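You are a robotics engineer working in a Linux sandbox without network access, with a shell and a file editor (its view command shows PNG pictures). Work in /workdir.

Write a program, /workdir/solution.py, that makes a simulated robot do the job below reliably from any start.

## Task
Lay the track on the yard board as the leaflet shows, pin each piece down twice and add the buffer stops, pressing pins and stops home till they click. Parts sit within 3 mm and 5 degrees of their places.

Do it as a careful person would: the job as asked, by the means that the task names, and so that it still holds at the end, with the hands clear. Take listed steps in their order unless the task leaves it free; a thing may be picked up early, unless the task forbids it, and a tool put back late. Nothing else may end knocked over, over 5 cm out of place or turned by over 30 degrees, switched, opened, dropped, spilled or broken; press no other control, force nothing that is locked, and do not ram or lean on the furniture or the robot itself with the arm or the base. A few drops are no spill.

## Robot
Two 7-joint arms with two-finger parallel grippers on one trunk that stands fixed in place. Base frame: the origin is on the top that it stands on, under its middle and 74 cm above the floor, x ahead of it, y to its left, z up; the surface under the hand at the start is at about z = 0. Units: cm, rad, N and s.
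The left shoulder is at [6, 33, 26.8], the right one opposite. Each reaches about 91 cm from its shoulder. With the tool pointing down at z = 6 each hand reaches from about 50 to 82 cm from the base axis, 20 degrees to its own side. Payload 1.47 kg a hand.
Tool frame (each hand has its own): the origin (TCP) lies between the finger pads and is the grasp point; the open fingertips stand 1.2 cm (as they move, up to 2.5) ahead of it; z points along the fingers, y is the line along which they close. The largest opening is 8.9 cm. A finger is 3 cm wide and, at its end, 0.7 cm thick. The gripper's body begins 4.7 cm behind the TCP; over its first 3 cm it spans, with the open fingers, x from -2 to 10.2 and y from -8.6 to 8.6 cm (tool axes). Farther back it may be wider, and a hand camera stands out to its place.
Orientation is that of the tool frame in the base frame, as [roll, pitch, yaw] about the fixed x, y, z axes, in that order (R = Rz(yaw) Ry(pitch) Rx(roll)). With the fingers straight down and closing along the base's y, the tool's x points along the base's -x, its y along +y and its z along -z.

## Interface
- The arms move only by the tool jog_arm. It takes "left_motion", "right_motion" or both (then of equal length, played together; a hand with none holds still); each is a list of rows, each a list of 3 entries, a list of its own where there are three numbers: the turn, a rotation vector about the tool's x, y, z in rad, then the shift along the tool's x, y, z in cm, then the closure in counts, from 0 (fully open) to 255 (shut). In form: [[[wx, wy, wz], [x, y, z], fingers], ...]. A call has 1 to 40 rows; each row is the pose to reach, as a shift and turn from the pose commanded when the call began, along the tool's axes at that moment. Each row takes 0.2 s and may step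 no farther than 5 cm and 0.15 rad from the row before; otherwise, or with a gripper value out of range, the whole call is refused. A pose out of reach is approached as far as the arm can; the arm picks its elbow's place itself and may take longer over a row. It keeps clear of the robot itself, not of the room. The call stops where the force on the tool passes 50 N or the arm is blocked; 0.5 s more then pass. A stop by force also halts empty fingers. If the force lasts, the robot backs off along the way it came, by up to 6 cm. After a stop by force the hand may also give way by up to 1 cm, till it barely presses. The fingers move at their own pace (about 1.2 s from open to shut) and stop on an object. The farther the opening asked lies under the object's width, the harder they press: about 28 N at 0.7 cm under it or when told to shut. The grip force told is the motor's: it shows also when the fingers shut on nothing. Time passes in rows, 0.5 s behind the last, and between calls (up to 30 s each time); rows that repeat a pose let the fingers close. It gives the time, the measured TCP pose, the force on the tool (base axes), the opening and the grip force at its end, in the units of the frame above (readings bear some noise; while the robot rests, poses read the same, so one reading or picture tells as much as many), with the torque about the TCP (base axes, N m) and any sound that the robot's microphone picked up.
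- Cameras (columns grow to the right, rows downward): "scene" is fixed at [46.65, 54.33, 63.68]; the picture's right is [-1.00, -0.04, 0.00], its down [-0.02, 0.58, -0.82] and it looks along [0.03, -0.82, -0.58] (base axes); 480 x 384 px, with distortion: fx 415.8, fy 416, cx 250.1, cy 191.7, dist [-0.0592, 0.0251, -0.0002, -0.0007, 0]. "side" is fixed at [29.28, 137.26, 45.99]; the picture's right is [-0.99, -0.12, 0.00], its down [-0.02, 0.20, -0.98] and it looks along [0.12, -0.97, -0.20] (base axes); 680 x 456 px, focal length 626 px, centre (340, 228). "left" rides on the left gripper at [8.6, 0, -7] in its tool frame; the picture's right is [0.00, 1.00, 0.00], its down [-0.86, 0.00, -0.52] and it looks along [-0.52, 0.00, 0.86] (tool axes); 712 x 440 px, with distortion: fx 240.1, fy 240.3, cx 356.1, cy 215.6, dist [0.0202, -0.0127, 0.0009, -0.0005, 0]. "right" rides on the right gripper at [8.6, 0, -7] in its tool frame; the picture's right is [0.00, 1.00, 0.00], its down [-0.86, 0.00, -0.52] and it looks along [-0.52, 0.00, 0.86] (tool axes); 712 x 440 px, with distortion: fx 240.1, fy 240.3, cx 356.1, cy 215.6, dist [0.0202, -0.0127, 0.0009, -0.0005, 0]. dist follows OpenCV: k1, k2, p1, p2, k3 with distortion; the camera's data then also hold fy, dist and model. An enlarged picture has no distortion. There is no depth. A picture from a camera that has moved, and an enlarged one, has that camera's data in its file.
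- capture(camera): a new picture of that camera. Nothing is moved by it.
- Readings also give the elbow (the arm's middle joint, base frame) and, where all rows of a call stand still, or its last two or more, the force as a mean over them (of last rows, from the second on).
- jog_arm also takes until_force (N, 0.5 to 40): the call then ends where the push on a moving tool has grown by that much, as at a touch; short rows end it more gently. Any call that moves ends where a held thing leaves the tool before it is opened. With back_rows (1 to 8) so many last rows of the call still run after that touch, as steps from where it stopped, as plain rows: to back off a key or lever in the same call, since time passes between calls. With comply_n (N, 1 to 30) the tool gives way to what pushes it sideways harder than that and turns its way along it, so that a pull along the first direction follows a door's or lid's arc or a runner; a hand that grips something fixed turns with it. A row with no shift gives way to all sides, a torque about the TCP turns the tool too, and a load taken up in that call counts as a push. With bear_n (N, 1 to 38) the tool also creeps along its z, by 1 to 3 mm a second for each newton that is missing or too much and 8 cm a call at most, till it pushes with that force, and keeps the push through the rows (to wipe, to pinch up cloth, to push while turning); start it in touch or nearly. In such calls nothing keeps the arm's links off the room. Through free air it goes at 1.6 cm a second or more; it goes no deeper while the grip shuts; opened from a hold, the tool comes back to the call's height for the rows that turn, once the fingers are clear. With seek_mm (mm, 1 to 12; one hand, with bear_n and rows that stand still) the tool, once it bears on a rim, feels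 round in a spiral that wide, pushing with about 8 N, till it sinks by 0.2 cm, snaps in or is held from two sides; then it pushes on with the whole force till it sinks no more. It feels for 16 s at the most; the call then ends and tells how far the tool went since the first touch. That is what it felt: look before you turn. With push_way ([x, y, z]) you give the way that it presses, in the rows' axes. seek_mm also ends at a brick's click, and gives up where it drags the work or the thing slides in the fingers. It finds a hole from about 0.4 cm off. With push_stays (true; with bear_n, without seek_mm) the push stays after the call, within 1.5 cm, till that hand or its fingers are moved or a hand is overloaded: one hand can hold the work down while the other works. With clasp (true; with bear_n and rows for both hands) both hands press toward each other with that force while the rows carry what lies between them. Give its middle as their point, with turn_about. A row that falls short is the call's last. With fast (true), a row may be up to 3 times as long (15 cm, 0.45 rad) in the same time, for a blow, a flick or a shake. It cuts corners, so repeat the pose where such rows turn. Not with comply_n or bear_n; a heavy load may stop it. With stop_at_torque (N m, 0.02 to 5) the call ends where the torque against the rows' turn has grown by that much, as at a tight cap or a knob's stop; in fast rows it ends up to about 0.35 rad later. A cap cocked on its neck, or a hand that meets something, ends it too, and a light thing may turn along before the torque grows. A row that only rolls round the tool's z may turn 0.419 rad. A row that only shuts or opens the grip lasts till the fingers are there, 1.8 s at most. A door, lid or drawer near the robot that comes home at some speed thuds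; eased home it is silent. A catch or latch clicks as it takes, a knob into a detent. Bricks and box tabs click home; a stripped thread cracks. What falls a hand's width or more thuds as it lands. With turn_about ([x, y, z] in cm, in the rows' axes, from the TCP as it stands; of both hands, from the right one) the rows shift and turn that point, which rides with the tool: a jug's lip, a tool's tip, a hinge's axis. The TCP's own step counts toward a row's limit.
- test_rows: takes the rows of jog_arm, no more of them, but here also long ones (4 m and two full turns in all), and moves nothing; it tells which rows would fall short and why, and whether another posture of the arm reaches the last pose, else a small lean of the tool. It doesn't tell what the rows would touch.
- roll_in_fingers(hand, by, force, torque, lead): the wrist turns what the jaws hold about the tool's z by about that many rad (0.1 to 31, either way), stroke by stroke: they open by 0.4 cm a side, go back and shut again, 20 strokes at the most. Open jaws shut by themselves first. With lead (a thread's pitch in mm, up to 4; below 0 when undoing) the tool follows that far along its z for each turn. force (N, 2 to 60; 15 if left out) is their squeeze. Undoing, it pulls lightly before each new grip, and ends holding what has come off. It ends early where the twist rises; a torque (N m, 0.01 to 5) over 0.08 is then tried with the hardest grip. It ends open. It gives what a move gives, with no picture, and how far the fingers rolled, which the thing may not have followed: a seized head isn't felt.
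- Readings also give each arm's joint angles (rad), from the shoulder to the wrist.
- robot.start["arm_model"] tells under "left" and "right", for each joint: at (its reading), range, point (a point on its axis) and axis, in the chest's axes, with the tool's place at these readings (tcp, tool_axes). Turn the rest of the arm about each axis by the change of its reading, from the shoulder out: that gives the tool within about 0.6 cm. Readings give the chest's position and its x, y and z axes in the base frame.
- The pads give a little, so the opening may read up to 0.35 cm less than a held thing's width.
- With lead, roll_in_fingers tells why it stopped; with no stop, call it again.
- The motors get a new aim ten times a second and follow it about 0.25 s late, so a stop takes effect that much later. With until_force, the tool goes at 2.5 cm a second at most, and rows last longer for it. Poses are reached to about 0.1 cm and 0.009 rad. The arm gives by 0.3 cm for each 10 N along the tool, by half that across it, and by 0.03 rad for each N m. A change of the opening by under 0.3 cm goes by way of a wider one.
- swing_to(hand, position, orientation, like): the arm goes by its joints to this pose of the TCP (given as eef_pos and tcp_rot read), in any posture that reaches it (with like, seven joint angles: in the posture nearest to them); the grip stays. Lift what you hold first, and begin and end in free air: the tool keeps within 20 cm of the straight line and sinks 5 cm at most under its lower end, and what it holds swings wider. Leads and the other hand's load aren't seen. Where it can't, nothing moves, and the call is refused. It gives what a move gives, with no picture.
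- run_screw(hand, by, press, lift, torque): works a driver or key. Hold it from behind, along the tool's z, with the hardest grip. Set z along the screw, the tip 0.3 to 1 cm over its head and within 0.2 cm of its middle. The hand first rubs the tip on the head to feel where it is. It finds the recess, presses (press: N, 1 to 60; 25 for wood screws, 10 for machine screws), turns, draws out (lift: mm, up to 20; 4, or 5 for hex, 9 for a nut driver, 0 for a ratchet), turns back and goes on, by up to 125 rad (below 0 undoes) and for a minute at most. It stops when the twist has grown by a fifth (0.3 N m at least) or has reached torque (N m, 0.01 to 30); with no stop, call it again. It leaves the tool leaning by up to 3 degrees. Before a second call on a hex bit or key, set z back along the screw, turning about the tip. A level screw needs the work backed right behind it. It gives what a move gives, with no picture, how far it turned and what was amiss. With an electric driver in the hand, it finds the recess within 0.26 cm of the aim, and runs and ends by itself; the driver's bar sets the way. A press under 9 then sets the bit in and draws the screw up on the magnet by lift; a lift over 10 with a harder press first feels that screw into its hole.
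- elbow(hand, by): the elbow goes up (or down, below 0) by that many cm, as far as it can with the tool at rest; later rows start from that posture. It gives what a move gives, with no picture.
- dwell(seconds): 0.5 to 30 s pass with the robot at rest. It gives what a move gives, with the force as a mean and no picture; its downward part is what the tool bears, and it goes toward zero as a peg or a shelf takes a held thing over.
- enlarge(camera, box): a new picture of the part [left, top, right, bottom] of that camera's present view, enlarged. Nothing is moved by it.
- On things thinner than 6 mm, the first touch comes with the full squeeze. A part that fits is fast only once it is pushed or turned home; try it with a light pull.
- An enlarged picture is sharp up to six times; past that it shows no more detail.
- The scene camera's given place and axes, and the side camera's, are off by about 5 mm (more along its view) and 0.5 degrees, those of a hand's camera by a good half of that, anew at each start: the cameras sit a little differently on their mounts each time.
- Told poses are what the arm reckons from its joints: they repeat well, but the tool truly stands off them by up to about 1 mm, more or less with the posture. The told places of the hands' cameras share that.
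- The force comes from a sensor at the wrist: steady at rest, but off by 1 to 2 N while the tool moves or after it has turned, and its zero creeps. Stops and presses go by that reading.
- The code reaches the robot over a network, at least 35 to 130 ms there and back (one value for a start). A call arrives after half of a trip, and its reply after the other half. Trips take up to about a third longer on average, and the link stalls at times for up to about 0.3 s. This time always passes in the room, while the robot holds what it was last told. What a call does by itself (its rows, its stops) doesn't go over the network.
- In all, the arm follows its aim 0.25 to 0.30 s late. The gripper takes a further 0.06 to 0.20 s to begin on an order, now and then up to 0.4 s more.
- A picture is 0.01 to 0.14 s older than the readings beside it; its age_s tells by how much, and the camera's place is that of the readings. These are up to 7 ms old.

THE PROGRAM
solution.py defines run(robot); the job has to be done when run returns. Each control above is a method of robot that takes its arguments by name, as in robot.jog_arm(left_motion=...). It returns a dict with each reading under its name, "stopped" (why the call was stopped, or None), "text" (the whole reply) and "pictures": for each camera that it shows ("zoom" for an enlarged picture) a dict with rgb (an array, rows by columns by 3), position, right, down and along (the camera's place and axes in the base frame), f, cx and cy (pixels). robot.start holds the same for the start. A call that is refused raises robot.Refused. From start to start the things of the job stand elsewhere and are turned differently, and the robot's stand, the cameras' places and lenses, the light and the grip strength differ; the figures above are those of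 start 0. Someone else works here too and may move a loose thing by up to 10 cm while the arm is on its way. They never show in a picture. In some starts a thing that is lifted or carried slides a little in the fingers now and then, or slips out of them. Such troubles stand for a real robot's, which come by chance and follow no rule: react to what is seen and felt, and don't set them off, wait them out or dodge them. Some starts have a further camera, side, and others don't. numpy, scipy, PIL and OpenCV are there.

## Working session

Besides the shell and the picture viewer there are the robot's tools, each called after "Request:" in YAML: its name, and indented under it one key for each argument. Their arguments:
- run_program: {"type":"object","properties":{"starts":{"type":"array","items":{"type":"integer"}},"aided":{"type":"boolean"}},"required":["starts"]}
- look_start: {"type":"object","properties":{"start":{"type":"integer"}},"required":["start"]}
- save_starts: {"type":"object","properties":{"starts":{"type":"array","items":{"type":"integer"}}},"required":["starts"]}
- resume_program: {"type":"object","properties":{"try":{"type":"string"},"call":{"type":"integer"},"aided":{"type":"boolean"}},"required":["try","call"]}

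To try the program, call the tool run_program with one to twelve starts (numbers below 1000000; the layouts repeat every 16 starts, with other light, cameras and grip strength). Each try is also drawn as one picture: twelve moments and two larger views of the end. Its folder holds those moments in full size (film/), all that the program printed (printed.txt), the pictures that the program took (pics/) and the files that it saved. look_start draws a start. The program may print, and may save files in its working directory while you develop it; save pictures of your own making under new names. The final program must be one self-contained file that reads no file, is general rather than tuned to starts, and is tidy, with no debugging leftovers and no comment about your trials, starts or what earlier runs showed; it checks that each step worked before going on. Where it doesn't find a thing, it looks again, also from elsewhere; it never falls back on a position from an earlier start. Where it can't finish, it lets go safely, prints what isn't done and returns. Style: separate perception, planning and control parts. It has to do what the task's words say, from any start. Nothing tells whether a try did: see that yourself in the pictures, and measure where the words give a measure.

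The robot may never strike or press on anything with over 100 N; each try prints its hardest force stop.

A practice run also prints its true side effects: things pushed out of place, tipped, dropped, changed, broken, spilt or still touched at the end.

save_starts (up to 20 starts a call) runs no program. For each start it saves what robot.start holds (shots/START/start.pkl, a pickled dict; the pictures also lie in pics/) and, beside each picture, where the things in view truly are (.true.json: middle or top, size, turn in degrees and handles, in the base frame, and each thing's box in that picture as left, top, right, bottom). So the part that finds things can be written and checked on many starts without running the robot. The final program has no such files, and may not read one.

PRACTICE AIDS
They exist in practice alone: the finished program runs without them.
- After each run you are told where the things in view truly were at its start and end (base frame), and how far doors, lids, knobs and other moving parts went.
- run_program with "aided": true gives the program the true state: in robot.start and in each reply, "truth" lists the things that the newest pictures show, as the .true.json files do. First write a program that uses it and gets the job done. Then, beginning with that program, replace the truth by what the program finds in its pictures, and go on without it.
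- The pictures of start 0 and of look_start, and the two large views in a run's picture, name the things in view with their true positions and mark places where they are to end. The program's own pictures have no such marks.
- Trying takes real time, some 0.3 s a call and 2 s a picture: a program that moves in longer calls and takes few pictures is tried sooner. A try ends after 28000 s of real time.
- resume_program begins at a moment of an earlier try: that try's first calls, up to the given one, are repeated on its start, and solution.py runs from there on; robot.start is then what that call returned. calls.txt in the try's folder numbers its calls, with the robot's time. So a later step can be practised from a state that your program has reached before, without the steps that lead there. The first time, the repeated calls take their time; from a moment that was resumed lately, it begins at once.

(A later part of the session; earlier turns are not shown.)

Request:
run_program:
  starts: [117,118,119,120,121,122,123,124,125,126,127,128]

```text
start 117: the program ran to its end; ended at 1399 s after 819 calls; force stops 0; side effects: none; picture: runs/055_start117/film.png
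truly, at the start (base frame, cm): yard board middle [47.4, -41.7, 1.6], turned 135.0 degrees; ballasted track point middle [51.8, -20.9, 1.8], turned 135.0 degrees; ballasted straight track middle [85.3, -47.9, 1.8], turned 132.0 degrees; ballasted straight track middle [72.3, -33.5, 1.8], turned 132.0 degrees; ballasted curved track middle [67.1, -38.2, 1.8], turned 132.0 degrees; ballasted straight track middle [80.1, -52.6, 1.8], turned 132.0 degrees; push pin middle [44.5, -25.5, 0.6], turned 59.0 degrees; push pin middle [32.7, 3.7, 0.6], turned -16.0 degrees; push pin middle [42.8, 1.7, 0.6], turned 16.0 degrees; push pin middle [50.8, -27.8, 1.2], turned -161.0 degrees; push pin middle [27.5, -13.6, 0.6], turned 144.0 degrees; push pin middle [52.9, -7.2, 0.6], turned -120.0 degrees; push pin middle [36.9, -3.3, 1.2], turned 45.0 degrees; push pin middle [41.1, -20.0, 0.7], turned -46.0 degrees; push pin middle [37.1, -13.4, 2.5], turned 153.0 degrees; push pin middle [20.3, -9.5, 0.6], turned 104.0 degrees
truly, at the end (base frame, cm): yard board middle [47.2, -41.7, 1.6], turned 135.0 degrees; ballasted track point middle [60.9, -52.8, 2.6], turned 135.0 degrees; ballasted straight track middle [33.8, -32.9, 2.6], turned -45.0 degrees; ballasted straight track middle [50.4, -40.0, 2.6], turned 135.0 degrees; ballasted curved track middle [46.6, -43.9, 2.6], turned 147.0 degrees; ballasted straight track middle [38.6, -28.2, 2.6], turned -45.0 degrees; push pin middle [51.7, -47.2, 3.1], turned -100.0 degrees; push pin middle [42.7, -32.3, 3.1], turned 12.0 degrees; push pin middle [54.6, -44.2, 3.1], turned -14.0 degrees; push pin middle [34.4, -24.0, 3.1], turned 46.0 degrees; push pin middle [66.4, -56.0, 3.1], turned 79.0 degrees; push pin middle [46.2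, -35.8, 3.1], turned 76.0 degrees; push pin middle [38.0, -37.1, 3.1], turned -24.0 degrees; push pin middle [41.6, -40.5, 3.1], turned 44.0 degrees; push pin middle [29.6, -28.7, 3.1], turned -77.0 degrees; push pin middle [58.1, -47.7, 3.1], turned 76.0 degrees
Setback: the pin has been moved
Setback: the left hand lost the pin
Setback: the pin does not sit well in the fingers
Done.

start 118: the program ran to its end; ended at 1280 s after 801 calls; force stops 0; side effects: none; picture: runs/055_start118/film.png
truly, at the start (base frame, cm): yard board middle [43.9, -31.1, 1.6], turned 135.0 degrees; ballasted track point middle [48.2, -10.3, 1.8], turned 135.0 degrees; ballasted straight track middle [80.5, -37.7, 1.8], turned 133.0 degrees; ballasted straight track middle [67.1, -23.7, 1.8], turned 133.0 degrees; ballasted curved track middle [62.1, -28.5, 1.8], turned 133.0 degrees; ballasted straight track middle [75.4, -42.6, 1.8], turned 133.0 degrees; push pin middle [54.8, -1.5, 0.6], turned -144.0 degrees; push pin middle [27.9, -1.7, 0.6], turned -154.0 degrees; push pin middle [39.6, 0.8, 1.2], turned 71.0 degrees; push pin middle [17.6, 7.4, 0.6], turned 24.0 degrees; push pin middle [22.1, -4.6, 0.6], turned 178.0 degrees; push pin middle [35.9, 8.4, 1.7], turned -107.0 degrees; push pin middle [33.1, 6.5, 1.2], turned 41.0 degrees; push pin middle [55.9, -8.0, 1.2], turned -23.0 degrees; push pin middle [44.2, 9.1, 0.6], turned -123.0 degrees; push pin middle [27.8, 15.3, 0.6], turned 118.0 degrees
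truly, at the end (base frame, cm): yard board middle [43.6, -31.2, 1.6], turned 136.0 degrees; ballasted track point middle [57.4, -42.3, 2.6], turned 136.0 degrees; ballasted straight track middle [30.1, -22.6, 2.6], turned -44.0 degrees; ballasted straight track middle [46.7, -29.5, 2.6], turned 136.0 degrees; ballasted curved track middle [43.0, -33.5, 2.6], turned 147.0 degrees; ballasted straight track middle [34.8, -17.8, 2.6], turned 136.0 degrees; push pin middle [54.5, -37.1, 3.1], turned 104.0 degrees; push pin middle [39.0, -22.0, 3.1], turned 16.0 degrees; push pin middle [37.9, -30.1, 3.1], turned -17.0 degrees; push pin middle [30.5, -13.7, 3.1], turned 45.0 degrees; push pin middle [51.0, -33.7, 3.1], turned 74.0 degrees; push pin middle [42.5, -25.4, 3.1], turned 6.0 degrees; push pin middle [25.9, -18.4, 3.1], turned -34.0 degrees; push pin middle [34.3, -26.7, 3.1], turned -163.0 degrees; push pin middle [62.9, -45.4, 3.1], turned 108.0 degrees; push pin middle [48.1, -36.8, 3.1], turned 109.0 degrees
Setback: the left hand lost the pin
Setback: the pin does not sit well in the fingers
Setback: the pin does not sit well in the fingers
Setback: the left hand lost the pin
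Done.

start 119: the program ran to its end; ended at 1433 s after 837 calls; force stops 0; side effects: none; picture: runs/055_start119/film.png
truly, at the start (base frame, cm): yard board middle [47.4, -41.7, 1.6], turned 135.0 degrees; ballasted track point middle [51.8, -20.9, 1.8], turned 135.0 degrees; ballasted straight track middle [84.5, -49.1, 1.8], turned 131.0 degrees; ballasted straight track middle [71.9, -34.4, 1.8], turned 131.0 degrees; ballasted curved track middle [66.6, -38.9, 1.8], turned 131.0 degrees; ballasted straight track middle [79.2, -53.7, 1.8], turned 131.0 degrees; push pin middle [35.5, -15.4, 0.6], turned 30.0 degrees; push pin middle [60.6, -19.8, 1.2], turned -53.0 degrees; push pin middle [31.9, -13.2, 0.6], turned -135.0 degrees; push pin middle [47.4, -23.9, 1.2], turned 91.0 degrees; push pin middle [16.2, 0.1, 0.6], turned -127.0 degrees; push pin middle [18.9, -15.1, 0.6], turned 64.0 degrees; push pin middle [26.9, -3.5, 0.6], turned -122.0 degrees; push pin middle [48.5, -6.6, 0.6], turned 142.0 degrees; push pin middle [26.5, -14.9, 0.6], turned -20.0 degrees; push pin middle [14.2, -10.6, 0.6], turned -86.0 degrees
truly, at the end (base frame, cm): yard board middle [47.3, -41.7, 1.6], turned 135.0 degrees; ballasted track point middle [61.0, -52.8, 2.6], turned 135.0 degrees; ballasted straight track middle [33.8, -33.0, 2.6], turned -44.0 degrees; ballasted straight track middle [50.4, -40.0, 2.6], turned 135.0 degrees; ballasted curved track middle [46.6, -44.0, 2.6], turned 147.0 degrees; ballasted straight track middle [38.5, -28.3, 2.6], turned -44.0 degrees; push pin middle [29.6, -28.9, 3.1], turned -19.0 degrees; push pin middle [41.6, -40.6, 3.1], turned 18.0 degrees; push pin middle [46.2, -35.9, 3.1], turned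 165.0 degrees; push pin middle [58.1, -47.7, 3.1], turned 39.0 degrees; push pin middle [66.5, -56.0, 3.1], turned 45.0 degrees; push pin middle [51.7, -47.3, 3.1], turned 83.0 degrees; push pin middle [38.0, -37.2, 3.1], turned 25.0 degrees; push pin middle [54.6, -44.2, 3.1], turned -14.0 degrees; push pin middle [42.7, -32.5, 3.1], turned 16.0 degrees; push pin middle [34.3, -24.1, 3.1], turned 47.0 degrees
Setback: the left hand lost the stop
Done.

start 120: the program ran to its end; ended at 1446 s after 870 calls; force stops 0; side effects: none; picture: runs/055_start120/film.png
truly, at the start (base frame, cm): yard board middle [43.9, -31.1, 1.6], turned 135.0 degrees; ballasted track point middle [48.2, -10.3, 1.8], turned 135.0 degrees; ballasted straight track middle [81.2, -37.9, 1.8], turned 135.0 degrees; ballasted straight track middle [67.5, -24.2, 1.8], turned 135.0 degrees; ballasted curved track middle [62.5, -29.1, 1.8], turned 135.0 degrees; ballasted straight track middle [76.2, -42.8, 1.8], turned 135.0 degrees; push pin middle [50.2, -2.3, 1.2], turned -101.0 degrees; push pin middle [57.5, -17.2, 0.6], turned -47.0 degrees; push pin middle [16.5, 2.0, 0.6], turned -45.0 degrees; push pin middle [18.3, -11.1, 0.6], turned -29.0 degrees; push pin middle [10.9, -2.0, 0.6], turned 174.0 degrees; push pin middle [22.8, -1.0, 0.6], turned 24.0 degrees; push pin middle [43.7, 7.2, 0.6], turned 77.0 degrees; push pin middle [43.9, -13.7, 1.2], turned 166.0 degrees; push pin middle [37.7, 1.4, 1.2], turned 69.0 degrees; push pin middle [24.3, 11.7, 0.6], turned -22.0 degrees
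truly, at the end (base frame, cm): yard board middle [43.4, -31.2, 1.6], turned 136.0 degrees; ballasted track point middle [57.3, -42.2, 2.6], turned 136.0 degrees; ballasted straight track middle [29.9, -22.6, 2.6], turned -44.0 degrees; ballasted straight track middle [46.6, -29.5, 2.6], turned 136.0 degrees; ballasted curved track middle [42.8, -33.5, 2.6], turned 147.0 degrees; ballasted straight track middle [34.5, -17.9, 2.6], turned 136.0 degrees; push pin middle [62.8, -45.3, 3.1], turned 107.0 degrees; push pin middle [25.7, -18.5, 3.1], turned -75.0 degrees; push pin middle [47.9, -36.8, 3.1], turned 105.0 degrees; push pin middle [38.8, -22.0, 3.1], turned 14.0 degrees; push pin middle [30.3, -13.7, 3.1], turned 13.0 degrees; push pin middle [42.3, -25.4, 3.1], turned 15.0 degrees; push pin middle [37.8, -30.2, 3.1], turned 18.0 degrees; push pin middle [54.3, -37.1, 3.1], turned 106.0 degrees; push pin middle [34.1, -26.7, 3.1], turned -75.0 degrees; push pin middle [50.8, -33.7, 3.1], turned 80.0 degrees
Setback: the right hand lost the straight
Setback: the left hand lost the pin
Setback: something popped loose
Setback: the right arm finds no clear way
Setback: the right arm finds no clear way
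Setback: the right arm finds no clear way
Setback: something popped loose
Done.

start 121: the program ran to its end; ended at 1142 s after 704 calls; force stops 0; side effects: none; picture: runs/055_start121/film.png
truly, at the start (base frame, cm): yard board middle [47.4, -41.7, 1.6], turned 135.0 degrees; ballasted track point middle [51.8, -20.9, 1.8], turned 135.0 degrees; ballasted straight track middle [86.0, -47.5, 1.8], turned 140.0 degrees; ballasted straight track middle [71.2, -35.0, 1.8], turned 140.0 degrees; ballasted curved track middle [66.7, -40.3, 1.8], turned 140.0 degrees; ballasted straight track middle [81.5, -52.9, 1.8], turned 140.0 degrees; push pin middle [44.9, -0.6, 0.6], turned 0.0 degrees; push pin middle [62.6, -20.5, 0.6], turned 54.0 degrees; push pin middle [49.5, -10.0, 1.2], turned 47.0 degrees; push pin middle [53.0, -30.5, 1.2], turned -153.0 degrees; push pin middle [13.1, -0.3, 0.6], turned 133.0 degrees; push pin middle [37.0, -0.4, 1.7], turned 66.0 degrees; push pin middle [43.6, -11.3, 1.2], turned 63.0 degrees; push pin middle [23.1, 5.0, 0.6], turned 47.0 degrees; push pin middle [27.7, -15.9, 0.6], turned 75.0 degrees; push pin middle [26.1, -14.0, 0.6], turned -129.0 degrees
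truly, at the end (base frame, cm): yard board middle [47.2, -41.8, 1.6], turned 135.0 degrees; ballasted track point middle [61.0, -52.9, 2.6], turned 135.0 degrees; ballasted straight track middle [33.7, -33.0, 2.6], turned -44.0 degrees; ballasted straight track middle [50.4, -40.1, 2.6], turned 136.0 degrees; ballasted curved track middle [46.6, -44.0, 2.6], turned 147.0 degrees; ballasted straight track middle [38.4, -28.4, 2.6], turned -45.0 degrees; push pin middle [66.5, -56.0, 3.1], turned 45.0 degrees; push pin middle [41.6, -40.7, 3.1], turned -15.0 degrees; push pin middle [58.1, -47.7, 3.1], turned 47.0 degrees; push pin middle [38.0, -37.2, 3.1], turned 22.0 degrees; push pin middle [51.7, -47.3, 3.1], turned 45.0 degrees; push pin middle [46.2, -35.9, 3.1], turned 78.0 degrees; push pin middle [29.5, -28.9, 3.1], turned -20.0 degrees; push pin middle [54.6, -44.2, 3.1], turned 47.0 degrees; push pin middle [34.2, -24.2, 3.1], turned 48.0 degrees; push pin middle [42.7, -32.5, 3.1], turned -123.0 degrees
Done.

start 122: the program ran to its end; ended at 2020 s after 1186 calls; force stops 0; side effects: none; picture: runs/055_start122/film.png
truly, at the start (base frame, cm): yard board middle [36.8, -31.1, 1.6], turned 135.0 degrees; ballasted track point middle [41.2, -10.3, 1.8], turned 135.0 degrees; ballasted straight track middle [75.5, -37.3, 1.8], turned 135.0 degrees; ballasted straight track middle [61.9, -23.5, 1.8], turned 135.0 degrees; ballasted curved track middle [56.9, -28.4, 1.8], turned 135.0 degrees; ballasted straight track middle [70.5, -42.2, 1.8], turned 135.0 degrees; push pin middle [33.7, 10.6, 0.6], turned 46.0 degrees; push pin middle [16.1, -5.1, 0.6], turned -26.0 degrees; push pin middle [27.8, 11.4, 1.3], turned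 -161.0 degrees; push pin middle [13.0, -0.7, 0.6], turned 156.0 degrees; push pin middle [40.0, 2.2, 0.6], turned 114.0 degrees; push pin middle [53.0, -9.8, 0.6], turned 79.0 degrees; push pin middle [36.1, 9.8, 0.6], turned -119.0 degrees; push pin middle [49.0, -4.4, 0.6], turned 78.0 degrees; push pin middle [34.3, -13.0, 1.2], turned 129.0 degrees; push pin middle [17.6, 7.0, 1.2], turned 141.0 degrees
truly, at the end (base frame, cm): yard board middle [36.6, -30.9, 1.6], turned 135.0 degrees; ballasted track point middle [50.3, -42.1, 2.6], turned 135.0 degrees; ballasted straight track middle [23.3, -22.1, 2.6], turned -45.0 degrees; ballasted straight track middle [39.8, -29.3, 2.6], turned 135.0 degrees; ballasted curved track middle [36.0, -33.2, 2.6], turned 146.0 degrees; ballasted straight track middle [28.0, -17.5, 2.6], turned 135.0 degrees; push pin middle [47.5, -37.0, 3.1], turned -68.0 degrees; push pin middle [44.0, -33.5, 3.1], turned -131.0 degrees; push pin middle [27.4, -26.3, 3.1], turned -32.0 degrees; push pin middle [19.1, -17.9, 3.1], turned -17.0 degrees; push pin middle [41.0, -36.5, 3.1], turned -75.0 degrees; push pin middle [23.8, -13.3, 3.1], turned -140.0 degrees; push pin middle [55.8, -45.3, 3.1], turned 73.0 degrees; push pin middle [35.6, -25.1, 3.1], turned 49.0 degrees; push pin middle [31.0, -29.8, 3.1], turned 23.0 degrees; push pin middle [32.1, -21.6, 3.1], turned 46.0 degrees
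Setback: the needle does not find the ring
Setback: the left hand lost the pin
Setback: the pin is not where it was
Setback: the fingers do not get down round the pin
Setback: the left hand missed the pin
Setback: the fingers do not get down round the pin
Setback: the fingers do not get down round the pin
Setback: the fingers do not get down round the pin
Setback: the fingers do not get down round the pin
Setback: the fingers do not get down round the pin
Setback: the fingers do not get down round the pin
Setback: the fingers do not get down round the pin
Setback: the fingers do not get down round the pin
Setback: the fingers do not get down round the pin
Setback: the stop is not where it was
Setback: the right hand lost the stop
Done.

start 123: the program ran to its end; ended at 1277 s after 753 calls; force stops 0; side effects: none; picture: runs/055_start123/film.png
truly, at the start (base frame, cm): yard board middle [47.4, -41.7, 1.6], turned 135.0 degrees; ballasted track point middle [51.8, -20.9, 1.8], turned 135.0 degrees; ballasted straight track middle [85.3, -48.8, 1.8], turned 132.0 degrees; ballasted straight track middle [72.4, -34.3, 1.8], turned 132.0 degrees; ballasted curved track middle [67.2, -38.9, 1.8], turned 132.0 degrees; ballasted straight track middle [80.1, -53.4, 1.8], turned 132.0 degrees; push pin middle [54.4, -15.6, 1.2], turned 147.0 degrees; push pin middle [52.3, -7.8, 0.6], turned -52.0 degrees; push pin middle [53.2, -29.8, 1.2], turned 45.0 degrees; push pin middle [42.1, -3.2, 1.2], turned -155.0 degrees; push pin middle [27.8, -11.0, 0.6], turned -32.0 degrees; push pin middle [45.7, -0.5, 0.6], turned 158.0 degrees; push pin middle [35.6, -4.4, 2.4], turned -159.0 degrees; push pin middle [18.5, -14.4, 0.6], turned -22.0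 degrees; push pin middle [54.5, -10.3, 0.6], turned 132.0 degrees; push pin middle [43.1, 4.2, 0.6], turned -92.0 degrees
truly, at the end (base frame, cm): yard board middle [47.3, -41.7, 1.6], turned 135.0 degrees; ballasted track point middle [61.0, -52.8, 2.6], turned 135.0 degrees; ballasted straight track middle [33.8, -33.0, 2.6], turned -44.0 degrees; ballasted straight track middle [50.4, -40.1, 2.6], turned 135.0 degrees; ballasted curved track middle [46.7, -44.0, 2.6], turned 146.0 degrees; ballasted straight track middle [38.6, -28.3, 2.6], turned -45.0 degrees; push pin middle [66.5, -56.0, 3.1], turned 45.0 degrees; push pin middle [54.6, -44.2, 3.1], turned 45.0 degrees; push pin middle [51.7, -47.3, 3.1], turned 77.0 degrees; push pin middle [34.3, -24.1, 3.1], turned 14.0 degrees; push pin middle [46.2, -35.9, 3.1], turned -16.0 degrees; push pin middle [38.0, -37.2, 3.1], turned -16.0 degrees; push pin middle [29.6, -28.8, 3.1], turned 15.0 degrees; push pin middle [42.7, -32.4, 3.1], turned 15.0 degrees; push pin middle [41.6, -40.6, 3.1], turned 17.0 degrees; push pin middle [58.1, -47.7, 3.1], turned 45.0 degrees
Setback: the pin has been moved
Done.

start 124: the program ran to its end; ended at 1624 s after 895 calls; force stops 0; side effects: none; picture: runs/055_start124/film.png
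truly, at the start (base frame, cm): yard board middle [47.4, -41.7, 1.6], turned 135.0 degrees; ballasted track point middle [51.8, -20.9, 1.8], turned 135.0 degrees; ballasted straight track middle [85.4, -48.5, 1.8], turned 131.0 degrees; ballasted straight track middle [72.7, -33.8, 1.8], turned 131.0 degrees; ballasted curved track middle [67.4, -38.4, 1.8], turned 131.0 degrees; ballasted straight track middle [80.2, -53.1, 1.8], turned 131.0 degrees; push pin middle [47.6, -2.1, 0.6], turned 67.0 degrees; push pin middle [45.7, 0.1, 0.6], turned -64.0 degrees; push pin middle [49.5, -28.1, 1.2], turned 53.0 degrees; push pin middle [30.2, -4.3, 2.5], turned 18.0 degrees; push pin middle [21.1, -4.6, 0.6], turned -48.0 degrees; push pin middle [24.7, 6.1, 0.6], turned -10.0 degrees; push pin middle [48.3, -24.7, 1.2], turned -31.0 degrees; push pin middle [36.6, -13.9, 2.5], turned -117.0 degrees; push pin middle [39.1, -0.5, 1.5], turned 135.0 degrees; push pin middle [39.9, -3.4, 1.2], turned -11.0 degrees
truly, at the end (base frame, cm): yard board middle [47.2, -41.8, 1.6], turned 135.0 degrees; ballasted track point middle [60.9, -52.8, 2.6], turned 135.0 degrees; ballasted straight track middle [33.7, -33.0, 2.6], turned -44.0 degrees; ballasted straight track middle [50.4, -40.1, 2.6], turned 135.0 degrees; ballasted curved track middle [46.5, -44.0, 2.6], turned 147.0 degrees; ballasted straight track middle [38.5, -28.3, 2.6], turned -45.0 degrees; push pin middle [29.5, -28.9, 3.1], turned -21.0 degrees; push pin middle [54.6, -44.2, 3.1], turned 79.0 degrees; push pin middle [51.6, -47.3, 3.1], turned 82.0 degrees; push pin middle [37.9, -37.2, 3.1], turned 108.0 degrees; push pin middle [66.5, -56.0, 3.1], turned 78.0 degrees; push pin middle [58.1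, -47.7, 3.1], turned -111.0 degrees; push pin middle [46.1, -35.9, 3.1], turned 72.0 degrees; push pin middle [41.5, -40.7, 3.1], turned 17.0 degrees; push pin middle [42.6, -32.5, 3.1], turned -170.0 degrees; push pin middle [34.2, -24.2, 3.1], turned 100.0 degrees
Setback: the left hand lost the pin
Setback: the left hand lost the pin
Setback: the pin has been moved
Setback: the left hand lost the pin
Setback: something popped loose
Done.

start 125: the program ran to its end; ended at 1240 s after 770 calls; force stops 0; side effects: none; picture: runs/055_start125/film.png
truly, at the start (base frame, cm): yard board middle [43.9, -31.1, 1.6], turned 135.0 degrees; ballasted track point middle [48.2, -10.3, 1.8], turned 135.0 degrees; ballasted straight track middle [81.2, -36.9, 1.8], turned 137.0 degrees; ballasted straight track middle [67.0, -23.6, 1.8], turned 137.0 degrees; ballasted curved track middle [62.3, -28.8, 1.8], turned 137.0 degrees; ballasted straight track middle [76.5, -42.0, 1.8], turned 137.0 degrees; push pin middle [36.6, 15.9, 0.6], turned -162.0 degrees; push pin middle [42.1, 7.5, 0.6], turned -141.0 degrees; push pin middle [55.2, -4.5, 0.6], turned -174.0 degrees; push pin middle [62.3, -8.0, 0.6], turned -12.0 degrees; push pin middle [26.8, 15.6, 0.6], turned -66.0 degrees; push pin middle [20.2, 1.0, 0.6], turned 94.0 degrees; push pin middle [35.4, 5.5, 1.2], turned 178.0 degrees; push pin middle [22.7, 9.2, 0.6], turned -23.0 degrees; push pin middle [24.0, 14.8, 0.6], turned 42.0 degrees; push pin middle [52.8, -2.8, 0.6], turned -62.0 degrees
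truly, at the end (base frame, cm): yard board middle [43.5, -31.3, 1.6], turned 136.0 degrees; ballasted track point middle [57.4, -42.2, 2.6], turned 136.0 degrees; ballasted straight track middle [29.8, -22.8, 2.6], turned -44.0 degrees; ballasted straight track middle [46.6, -29.6, 2.6], turned 136.0 degrees; ballasted curved track middle [42.8, -33.6, 2.6], turned 147.0 degrees; ballasted straight track middle [34.6, -18.0, 2.6], turned 136.0 degrees; push pin middle [50.8, -33.7, 3.1], turned 73.0 degrees; push pin middle [30.3, -13.9, 3.1], turned 48.0 degrees; push pin middle [25.6, -18.7, 3.1], turned 15.0 degrees; push pin middle [62.9, -45.4, 3.1], turned 74.0 degrees; push pin middle [42.3, -25.5, 3.1], turned -7.0 degrees; push pin middle [48.0, -36.8, 3.1], turned 75.0 degrees; push pin middle [37.8, -30.3, 3.1], turned -18.0 degrees; push pin middle [54.4, -37.2, 3.1], turned 106.0 degrees; push pin middle [38.8, -22.1, 3.1], turned 16.0 degrees; push pin middle [34.1, -26.9, 3.1], turned 19.0 degrees
Setback: the stop has been moved
Done.

start 126: the program ran to its end; ended at 1176 s after 739 calls; force stops 0; side effects: none; picture: runs/055_start126/film.png
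truly, at the start (base frame, cm): yard board middle [47.4, -41.7, 1.6], turned 135.0 degrees; ballasted track point middle [51.8, -20.9, 1.8], turned 135.0 degrees; ballasted straight track middle [85.2, -47.9, 1.8], turned 138.0 degrees; ballasted straight track middle [70.7, -35.1, 1.8], turned 138.0 degrees; ballasted curved track middle [66.1, -40.3, 1.8], turned 138.0 degrees; ballasted straight track middle [80.6, -53.2, 1.8], turned 138.0 degrees; push pin middle [29.2, -11.9, 0.6], turned -3.0 degrees; push pin middle [52.3, -32.6, 0.6], turned 38.0 degrees; push pin middle [20.1, -7.6, 0.6], turned 139.0 degrees; push pin middle [41.3, -17.9, 1.2], turned 88.0 degrees; push pin middle [53.8, -8.6, 0.6], turned 10.0 degrees; push pin middle [46.5, -3.7, 0.6], turned -53.0 degrees; push pin middle [41.9, -23.5, 0.6], turned -95.0 degrees; push pin middle [46.7, -23.1, 1.2], turned 155.0 degrees; push pin middle [51.0, -5.3, 0.6], turned 30.0 degrees; push pin middle [59.4, -16.3, 1.6], turned 132.0 degrees
truly, at the end (base frame, cm): yard board middle [47.2, -41.7, 1.6], turned 135.0 degrees; ballasted track point middle [61.0, -52.8, 2.6], turned 135.0 degrees; ballasted straight track middle [33.7, -33.0, 2.6], turned -45.0 degrees; ballasted straight track middle [50.4, -40.0, 2.6], turned 135.0 degrees; ballasted curved track middle [46.6, -43.9, 2.6], turned 147.0 degrees; ballasted straight track middle [38.5, -28.2, 2.6], turned -45.0 degrees; push pin middle [42.7, -32.4, 3.1], turned 50.0 degrees; push pin middle [51.7, -47.3, 3.1], turned 77.0 degrees; push pin middle [66.5, -56.0, 3.1], turned 78.0 degrees; push pin middle [41.6, -40.6, 3.1], turned 16.0 degrees; push pin middle [46.2, -35.9, 3.1], turned 63.0 degrees; push pin middle [29.6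, -28.8, 3.1], turned -20.0 degrees; push pin middle [38.0, -37.1, 3.1], turned 162.0 degrees; push pin middle [58.1, -47.7, 3.1], turned 76.0 degrees; push pin middle [54.6, -44.2, 3.1], turned 78.0 degrees; push pin middle [34.3, -24.1, 3.1], turned 11.0 degrees
Done.

start 127: the program ran to its end; ended at 1141 s after 690 calls; force stops 0; side effects: none; picture: runs/055_start127/film.png
truly, at the start (base frame, cm): yard board middle [47.0, -41.6, 1.6], turned -43.0 degrees; ballasted track point middle [48.3, -17.4, 1.8], turned 135.0 degrees; ballasted straight track middle [82.4, -45.3, 1.8], turned 134.0 degrees; ballasted straight track middle [68.9, -31.3, 1.8], turned 134.0 degrees; ballasted curved track middle [63.9, -36.1, 1.8], turned 134.0 degrees; ballasted straight track middle [77.3, -50.1, 1.8], turned 134.0 degrees; push pin middle [24.9, -11.0, 0.6], turned 34.0 degrees; push pin middle [28.9, 12.6, 0.6], turned 64.0 degrees; push pin middle [32.0, 4.4, 1.2], turned -60.0 degrees; push pin middle [24.0, 9.6, 0.6], turned -60.0 degrees; push pin middle [16.4, -6.0, 0.6], turned 19.0 degrees; push pin middle [18.8, 0.9, 0.6], turned 33.0 degrees; push pin middle [53.2, -30.9, 0.6], turned -155.0 degrees; push pin middle [28.2, -14.2, 0.6], turned 76.0 degrees; push pin middle [37.9, 4.5, 0.6], turned 58.0 degrees; push pin middle [18.0, -14.3, 0.6], turned -85.0 degrees
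truly, at the end (base frame, cm): yard board middle [46.8, -41.6, 1.6], turned -43.0 degrees; ballasted track point middle [32.7, -31.1, 2.6], turned -43.0 degrees; ballasted straight track middle [60.6, -49.9, 2.6], turned 137.0 degrees; ballasted straight track middle [43.7, -43.4, 2.6], turned 137.0 degrees; ballasted curved track middle [47.4, -39.4, 2.6], turned -32.0 degrees; ballasted straight track middle [56.1, -54.8, 2.6], turned 137.0 degrees; push pin middle [39.4, -39.4, 3.1], turned 22.0 degrees; push pin middle [56.2, -45.9, 3.1], turned 85.0 degrees; push pin middle [48.1, -47.4, 3.1], turned 47.0 degrees; push pin middle [35.8, -36.1, 3.1], turned 25.0 degrees; push pin middle [60.4, -58.8, 3.1], turned 43.0 degrees; push pin middle [51.7, -50.8, 3.1], turned 84.0 degrees; push pin middle [42.2, -36.2, 3.1], turned -16.0 degrees; push pin middle [64.9, -53.9, 3.1], turned 84.0 degrees; push pin middle [52.5, -42.6, 3.1], turned 74.0 degrees; push pin middle [27.1, -28.0, 3.1], turned 17.0 degrees
Setback: the pin has been moved
Done.

start 128: the program ran to its end; ended at 1265 s after 756 calls; force stops 0; side effects: none; picture: runs/055_start128/film.png
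truly, at the start (base frame, cm): yard board middle [47.4, -41.7, 1.6], turned 135.0 degrees; ballasted track point middle [51.8, -20.9, 1.8], turned 135.0 degrees; ballasted straight track middle [83.7, -49.0, 1.8], turned 134.0 degrees; ballasted straight track middle [70.1, -35.2, 1.8], turned 134.0 degrees; ballasted curved track middle [65.1, -40.1, 1.8], turned 134.0 degrees; ballasted straight track middle [78.7, -53.9, 1.8], turned 134.0 degrees; push pin middle [17.7, -7.6, 0.6], turned -118.0 degrees; push pin middle [27.0, -3.3, 0.6], turned -128.0 degrees; push pin middle [41.4, -3.1, 1.2], turned 147.0 degrees; push pin middle [28.8, 7.6, 0.6], turned 78.0 degrees; push pin middle [42.8, 1.2, 0.6], turned -20.0 degrees; push pin middle [60.0, -15.0, 0.6], turned -55.0 degrees; push pin middle [30.7, -13.1, 0.6], turned 147.0 degrees; push pin middle [45.7, -26.2, 1.6], turned 5.0 degrees; push pin middle [54.6, -31.5, 1.2], turned -177.0 degrees; push pin middle [45.8, -9.1, 1.2], turned 0.0 degrees
truly, at the end (base frame, cm): yard board middle [47.1, -41.8, 1.6], turned 135.0 degrees; ballasted track point middle [60.9, -52.8, 2.6], turned 135.0 degrees; ballasted straight track middle [33.6, -33.1, 2.6], turned -45.0 degrees; ballasted straight track middle [50.3, -40.1, 2.6], turned 136.0 degrees; ballasted curved track middle [46.6, -44.0, 2.6], turned 147.0 degrees; ballasted straight track middle [38.4, -28.4, 2.6], turned -44.0 degrees; push pin middle [66.5, -56.0, 3.1], turned 43.0 degrees; push pin middle [34.1, -24.2, 3.1], turned 48.0 degrees; push pin middle [58.0, -47.7, 3.1], turned 84.0 degrees; push pin middle [54.5, -44.2, 3.1], turned 105.0 degrees; push pin middle [46.1, -35.9, 3.1], turned 107.0 degrees; push pin middle [41.5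, -40.7, 3.1], turned 11.0 degrees; push pin middle [42.6, -32.5, 3.1], turned 25.0 degrees; push pin middle [37.9, -37.2, 3.1], turned 112.0 degrees; push pin middle [51.6, -47.3, 3.1], turned -137.0 degrees; push pin middle [29.4, -28.9, 3.1], turned -17.0 degrees
Done.
```

```bash
cd /workdir && ls runs/055_start120 && ls runs/055_start120/film && ls runs/055_start120/pics | tail -16 && cat cshow && tail -5 runs/055_start120/calls.txt | cut -c1-200
```

```text
calls.txt
film
film.png
pics
printed.txt
solution.py
00_0s.png
01_47s.png
02_108s.png
03_177s.png
04_250s.png
05_350s.png
06_489s.png
07_668s.png
08_872s.png
09_1073s.png
10_1257s.png
11_1446s.png
901_zoom.json
901_zoom.png
907_zoom.json
907_zoom.png
916_zoom.json
916_zoom.png
918_zoom.json
918_zoom.png
921_zoom.json
921_zoom.png
923_zoom.json
923_zoom.png
925_zoom.json
925_zoom.png
927_zoom.json
927_zoom.png
#!/usr/bin/env python3
# cshow RUN_START lo hi [w] : pictures of a clean run between those calls
import glob,cv2,numpy as np,re,sys
d='runs/'+sys.argv[1].replace('_','_start'); lo,hi=int(sys.argv[2]),int(sys.argv[3]); w=int(sys.argv[4]) if len(sys.argv)>4 else 280
calls=[l.split() for l in open(d+'/calls.txt') if l[0].isdigit()]
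pc=[c for c in calls if c[3]=='enlarge']
fs=sorted(glob.glob(d+'/pics/*_zoom.png'),key=lambda f:int(re.findall(r'(\d+)_zoom',f)[0]))
T=[]
for c,f in zip(pc,fs):
    if lo<=int(c[0])<=hi:
        im=cv2.resize(cv2.imread(f),(w,int(w*.618)),interpolation=cv2.INTER_AREA); cv2.putText(im,c[0]+' '+c[1],(3,12),0,0.4,(0,255,255),1); T.append(im)
n=1680//w
while len(T)%n: T.append(T[0]*0)
cv2.imwrite('v/a.png',np.vstack([np.hstack(T[i:i+n]) for i in range(0,len(T),n)]))
862 1436.5 s swing_to
863 1436.6 s enlarge
864 1438.6 s jog_arm
865 1438.7 s enlarge
866 1446.0 s swing_to
```

View /workdir/runs/055_start120/film.png

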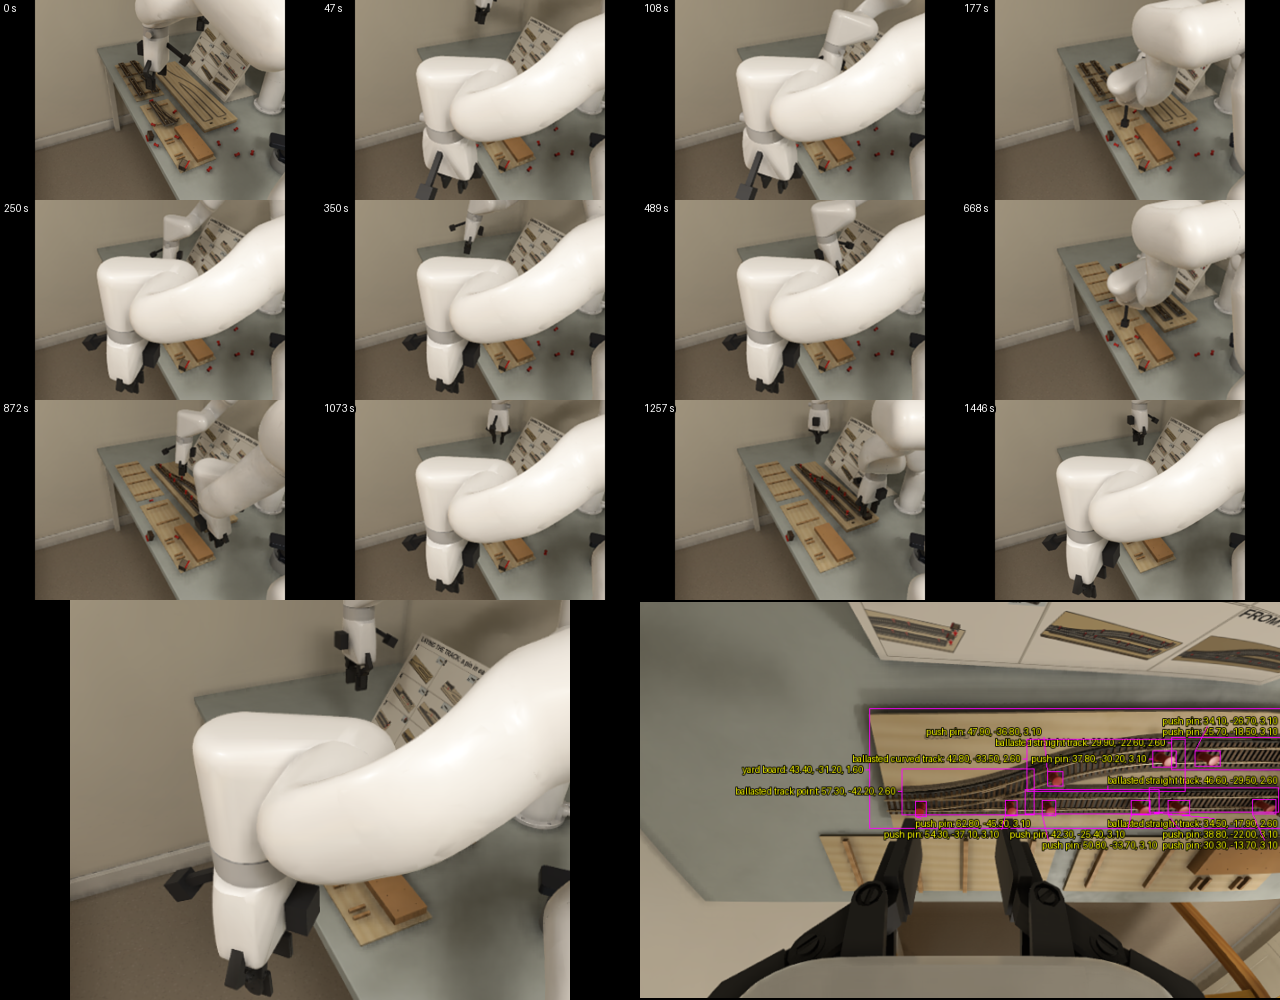

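```bash
cd /workdir && cat lib.py | head -60; cat > endchk.py <<'EOF'
import glob,cv2,numpy as np,re,sys,json
run=sys.argv[1]
T=[]
for d in sorted(glob.glob(f'runs/{run}_start*'),key=lambda s:int(s.split('start')[1])):
    fs=sorted(glob.glob(d+'/pics/*_zoom.png'),key=lambda f:int(re.findall(r'(\d+)_zoom',f)[0]))
    im=cv2.imread(fs[-1]); im=cv2.resize(im,(560,346),interpolation=cv2.INTER_AREA)
    cv2.putText(im,d.split('start')[1],(3,16),0,0.6,(0,255,255),2); T.append(im)
while len(T)%3: T.append(T[0]*0)
cv2.imwrite('v/end.png',np.vstack([np.hstack(T[i:i+3]) for i in range(0,len(T),3)]))
EOF
python3 endchk.py 055
```

```text
import glob,pickle,os,sys,time,json
from PIL import Image
for _f in sorted(glob.glob('/workdir/src/*.py')): exec(compile(open(_f).read(),_f,'exec'))
np.set_printoptions(precision=3,suppress=True,linewidth=200)
def save(f,a): Image.fromarray(np.clip(np.asarray(a),0,255).astype(np.uint8)).save(f)
def start(i): return pickle.load(open(f'shots/{i}/start.pkl','rb'))
def toolof(r,h): return pose(r[h+'_eef_pos'],Rotation.from_euler('xyz',r[h+'_tcp_rot']).as_matrix())
def views(d,only=None):
    ix=f'{d}/index.json'
    if not os.path.exists(ix): json.dump({str(int(np.array(Image.open(f).convert('RGB'),np.int64).sum())):f for f in glob.glob(d+'/pics/*.png')},open(ix,'w'))
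    sig=json.load(open(ix)); out={}
    for f in sorted(glob.glob(d+'/v*.pkl')):
        n=int(f[-8:-4])
        if only is not None and n not in only: continue
        r=pickle.load(open(f,'rb'))
        if str(r['sig']) not in sig: continue
        r['pic']['rgb']=np.array(Image.open(sig[str(r['sig'])]).convert('RGB')); v=View(r['pic']); v.told=v.frame; v.cam=r['cam']; v.truth=r['truth']; v.read=r['read']; v.n=n
        if v.cam in('left','right'): v.tool=toolof(r['read'],v.cam); v.opening=r['read'][v.cam+'_grip_width']
        if r.get('mount') is not None: v.frame=v.tool@r['mount']
        elif (d,v.cam) in MOUNTS: v.frame=v.tool@MOUNTS[d,v.cam]
        out[n]=v
    return out
def ortho(v,F,x0,x1,y0,y1,z,res):
    X,Y=np.meshgrid(np.arange(x0,x1,res),np.arange(y1,y0,-res)); m=v.project(apply(F,np.stack([X,Y,X*0+z],-1))).astype(np.float32)
    return cv2.remap(v.rgb,m[...,0],m[...,1],cv2.INTER_LINEAR)
def grid(ims,n):
    h=max(i.shape[0] for i in ims);w=max(i.shape[1] for i in ims)
    M=np.zeros((h*((len(ims)+n-1)//n),w*n,3),np.uint8)
    for k,i in enumerate(ims): M[k//n*h:k//n*h+i.shape[0],k%n*w:k%n*w+i.shape[1]]=np.clip(i if i.ndim==3 else i[...,None],0,255)
    return M
def label(im,t): 
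    im=np.ascontiguousarray(np.clip(im,0,255).astype(np.uint8)); cv2.putText(im,str(t),(3,14),0,.5,(0,255,255),1,cv2.LINE_AA); return im
MOUNTS=pickle.load(open('/workdir/exp/mounts.pkl','rb')) if os.path.exists('/workdir/exp/mounts.pkl') else {}
NOM=pose([8.6,0,-7],Rotation.from_matrix(np.array([[0,1,0],[-.8556,0,-.5177],[-.5177,0,.8556]]).T).as_matrix())
def runs(p): return sorted(glob.glob('runs/%s_*'%p),key=lambda s:int(s.split('start')[1]))
def trueboard(d):
    import tr
    t=[t for t in tr.truth(int(d.split('start')[1])%16) if t['name']=='yard board'][0]; return flat_pose(*t['centre'][:2],0,t['yaw']*DEG)
def drawpin(v,P,o=None,r=2.4,size=260):
    c=v.project(apply(P,[0,0,.6])); s=size/(2*r*v.scale(P[:3,3])); A=np.array([[s,0,size/2-s*c[0]],[0,s,size/2-s*c[1]]])
    im=np.ascontiguousarray(np.clip(cv2.warpAffine(v.rgb,A,(size,size),flags=cv2.INTER_CUBIC)*1.3,0,255).astype(np.uint8)); f=lambda p:np.round((p*s+A[:,2])*16).astype(np.int32)
    m=np.zeros((size,size),np.uint8)
    for so in HEAD_SOLIDS: cv2.fillConvexPoly(m,cv2.convexHull(f(v.project(apply(P,so)))),1,shift=4)
    for k in cv2.findContours(m,cv2.RETR_EXTERNAL,cv2.CHAIN_APPROX_NONE)[0]:
        for p in k[::3,0]: im[p[1],p[0]]=(0,255,0)
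    cv2.circle(im,tuple(int(x) for x in f(v.project(apply(P,[0,0,NEEDLE_END])))),40,(0,255,0),1,cv2.LINE_AA,4)
    if o is not None:
        for p in f(o.pixels[::2])//16:
            if 0<=p[0]<size and 0<=p[1]<size: im[p[1],p[0]]=(0,200,255)
    return im
def pairs(d):
    V=views(d); out=[]
    for l in open(d+'/log.txt'):
        if l.startswith('PAIR'):
            w=l.split(); p=np.array(eval(l[l.index('['):l.index(']')+1])); r=float(l[l.index(']')+1:].split()[0])
            if int(w[1]) in V and int(w[2]) in V: out.append(((V[int(w[1])],V[int(w[2])]),p,r))
    return out
def truepins(d):
    import tr
    return [t for t in tr.truth(int(d.split('start')[1])%16) if t['name']=='push pin']
```

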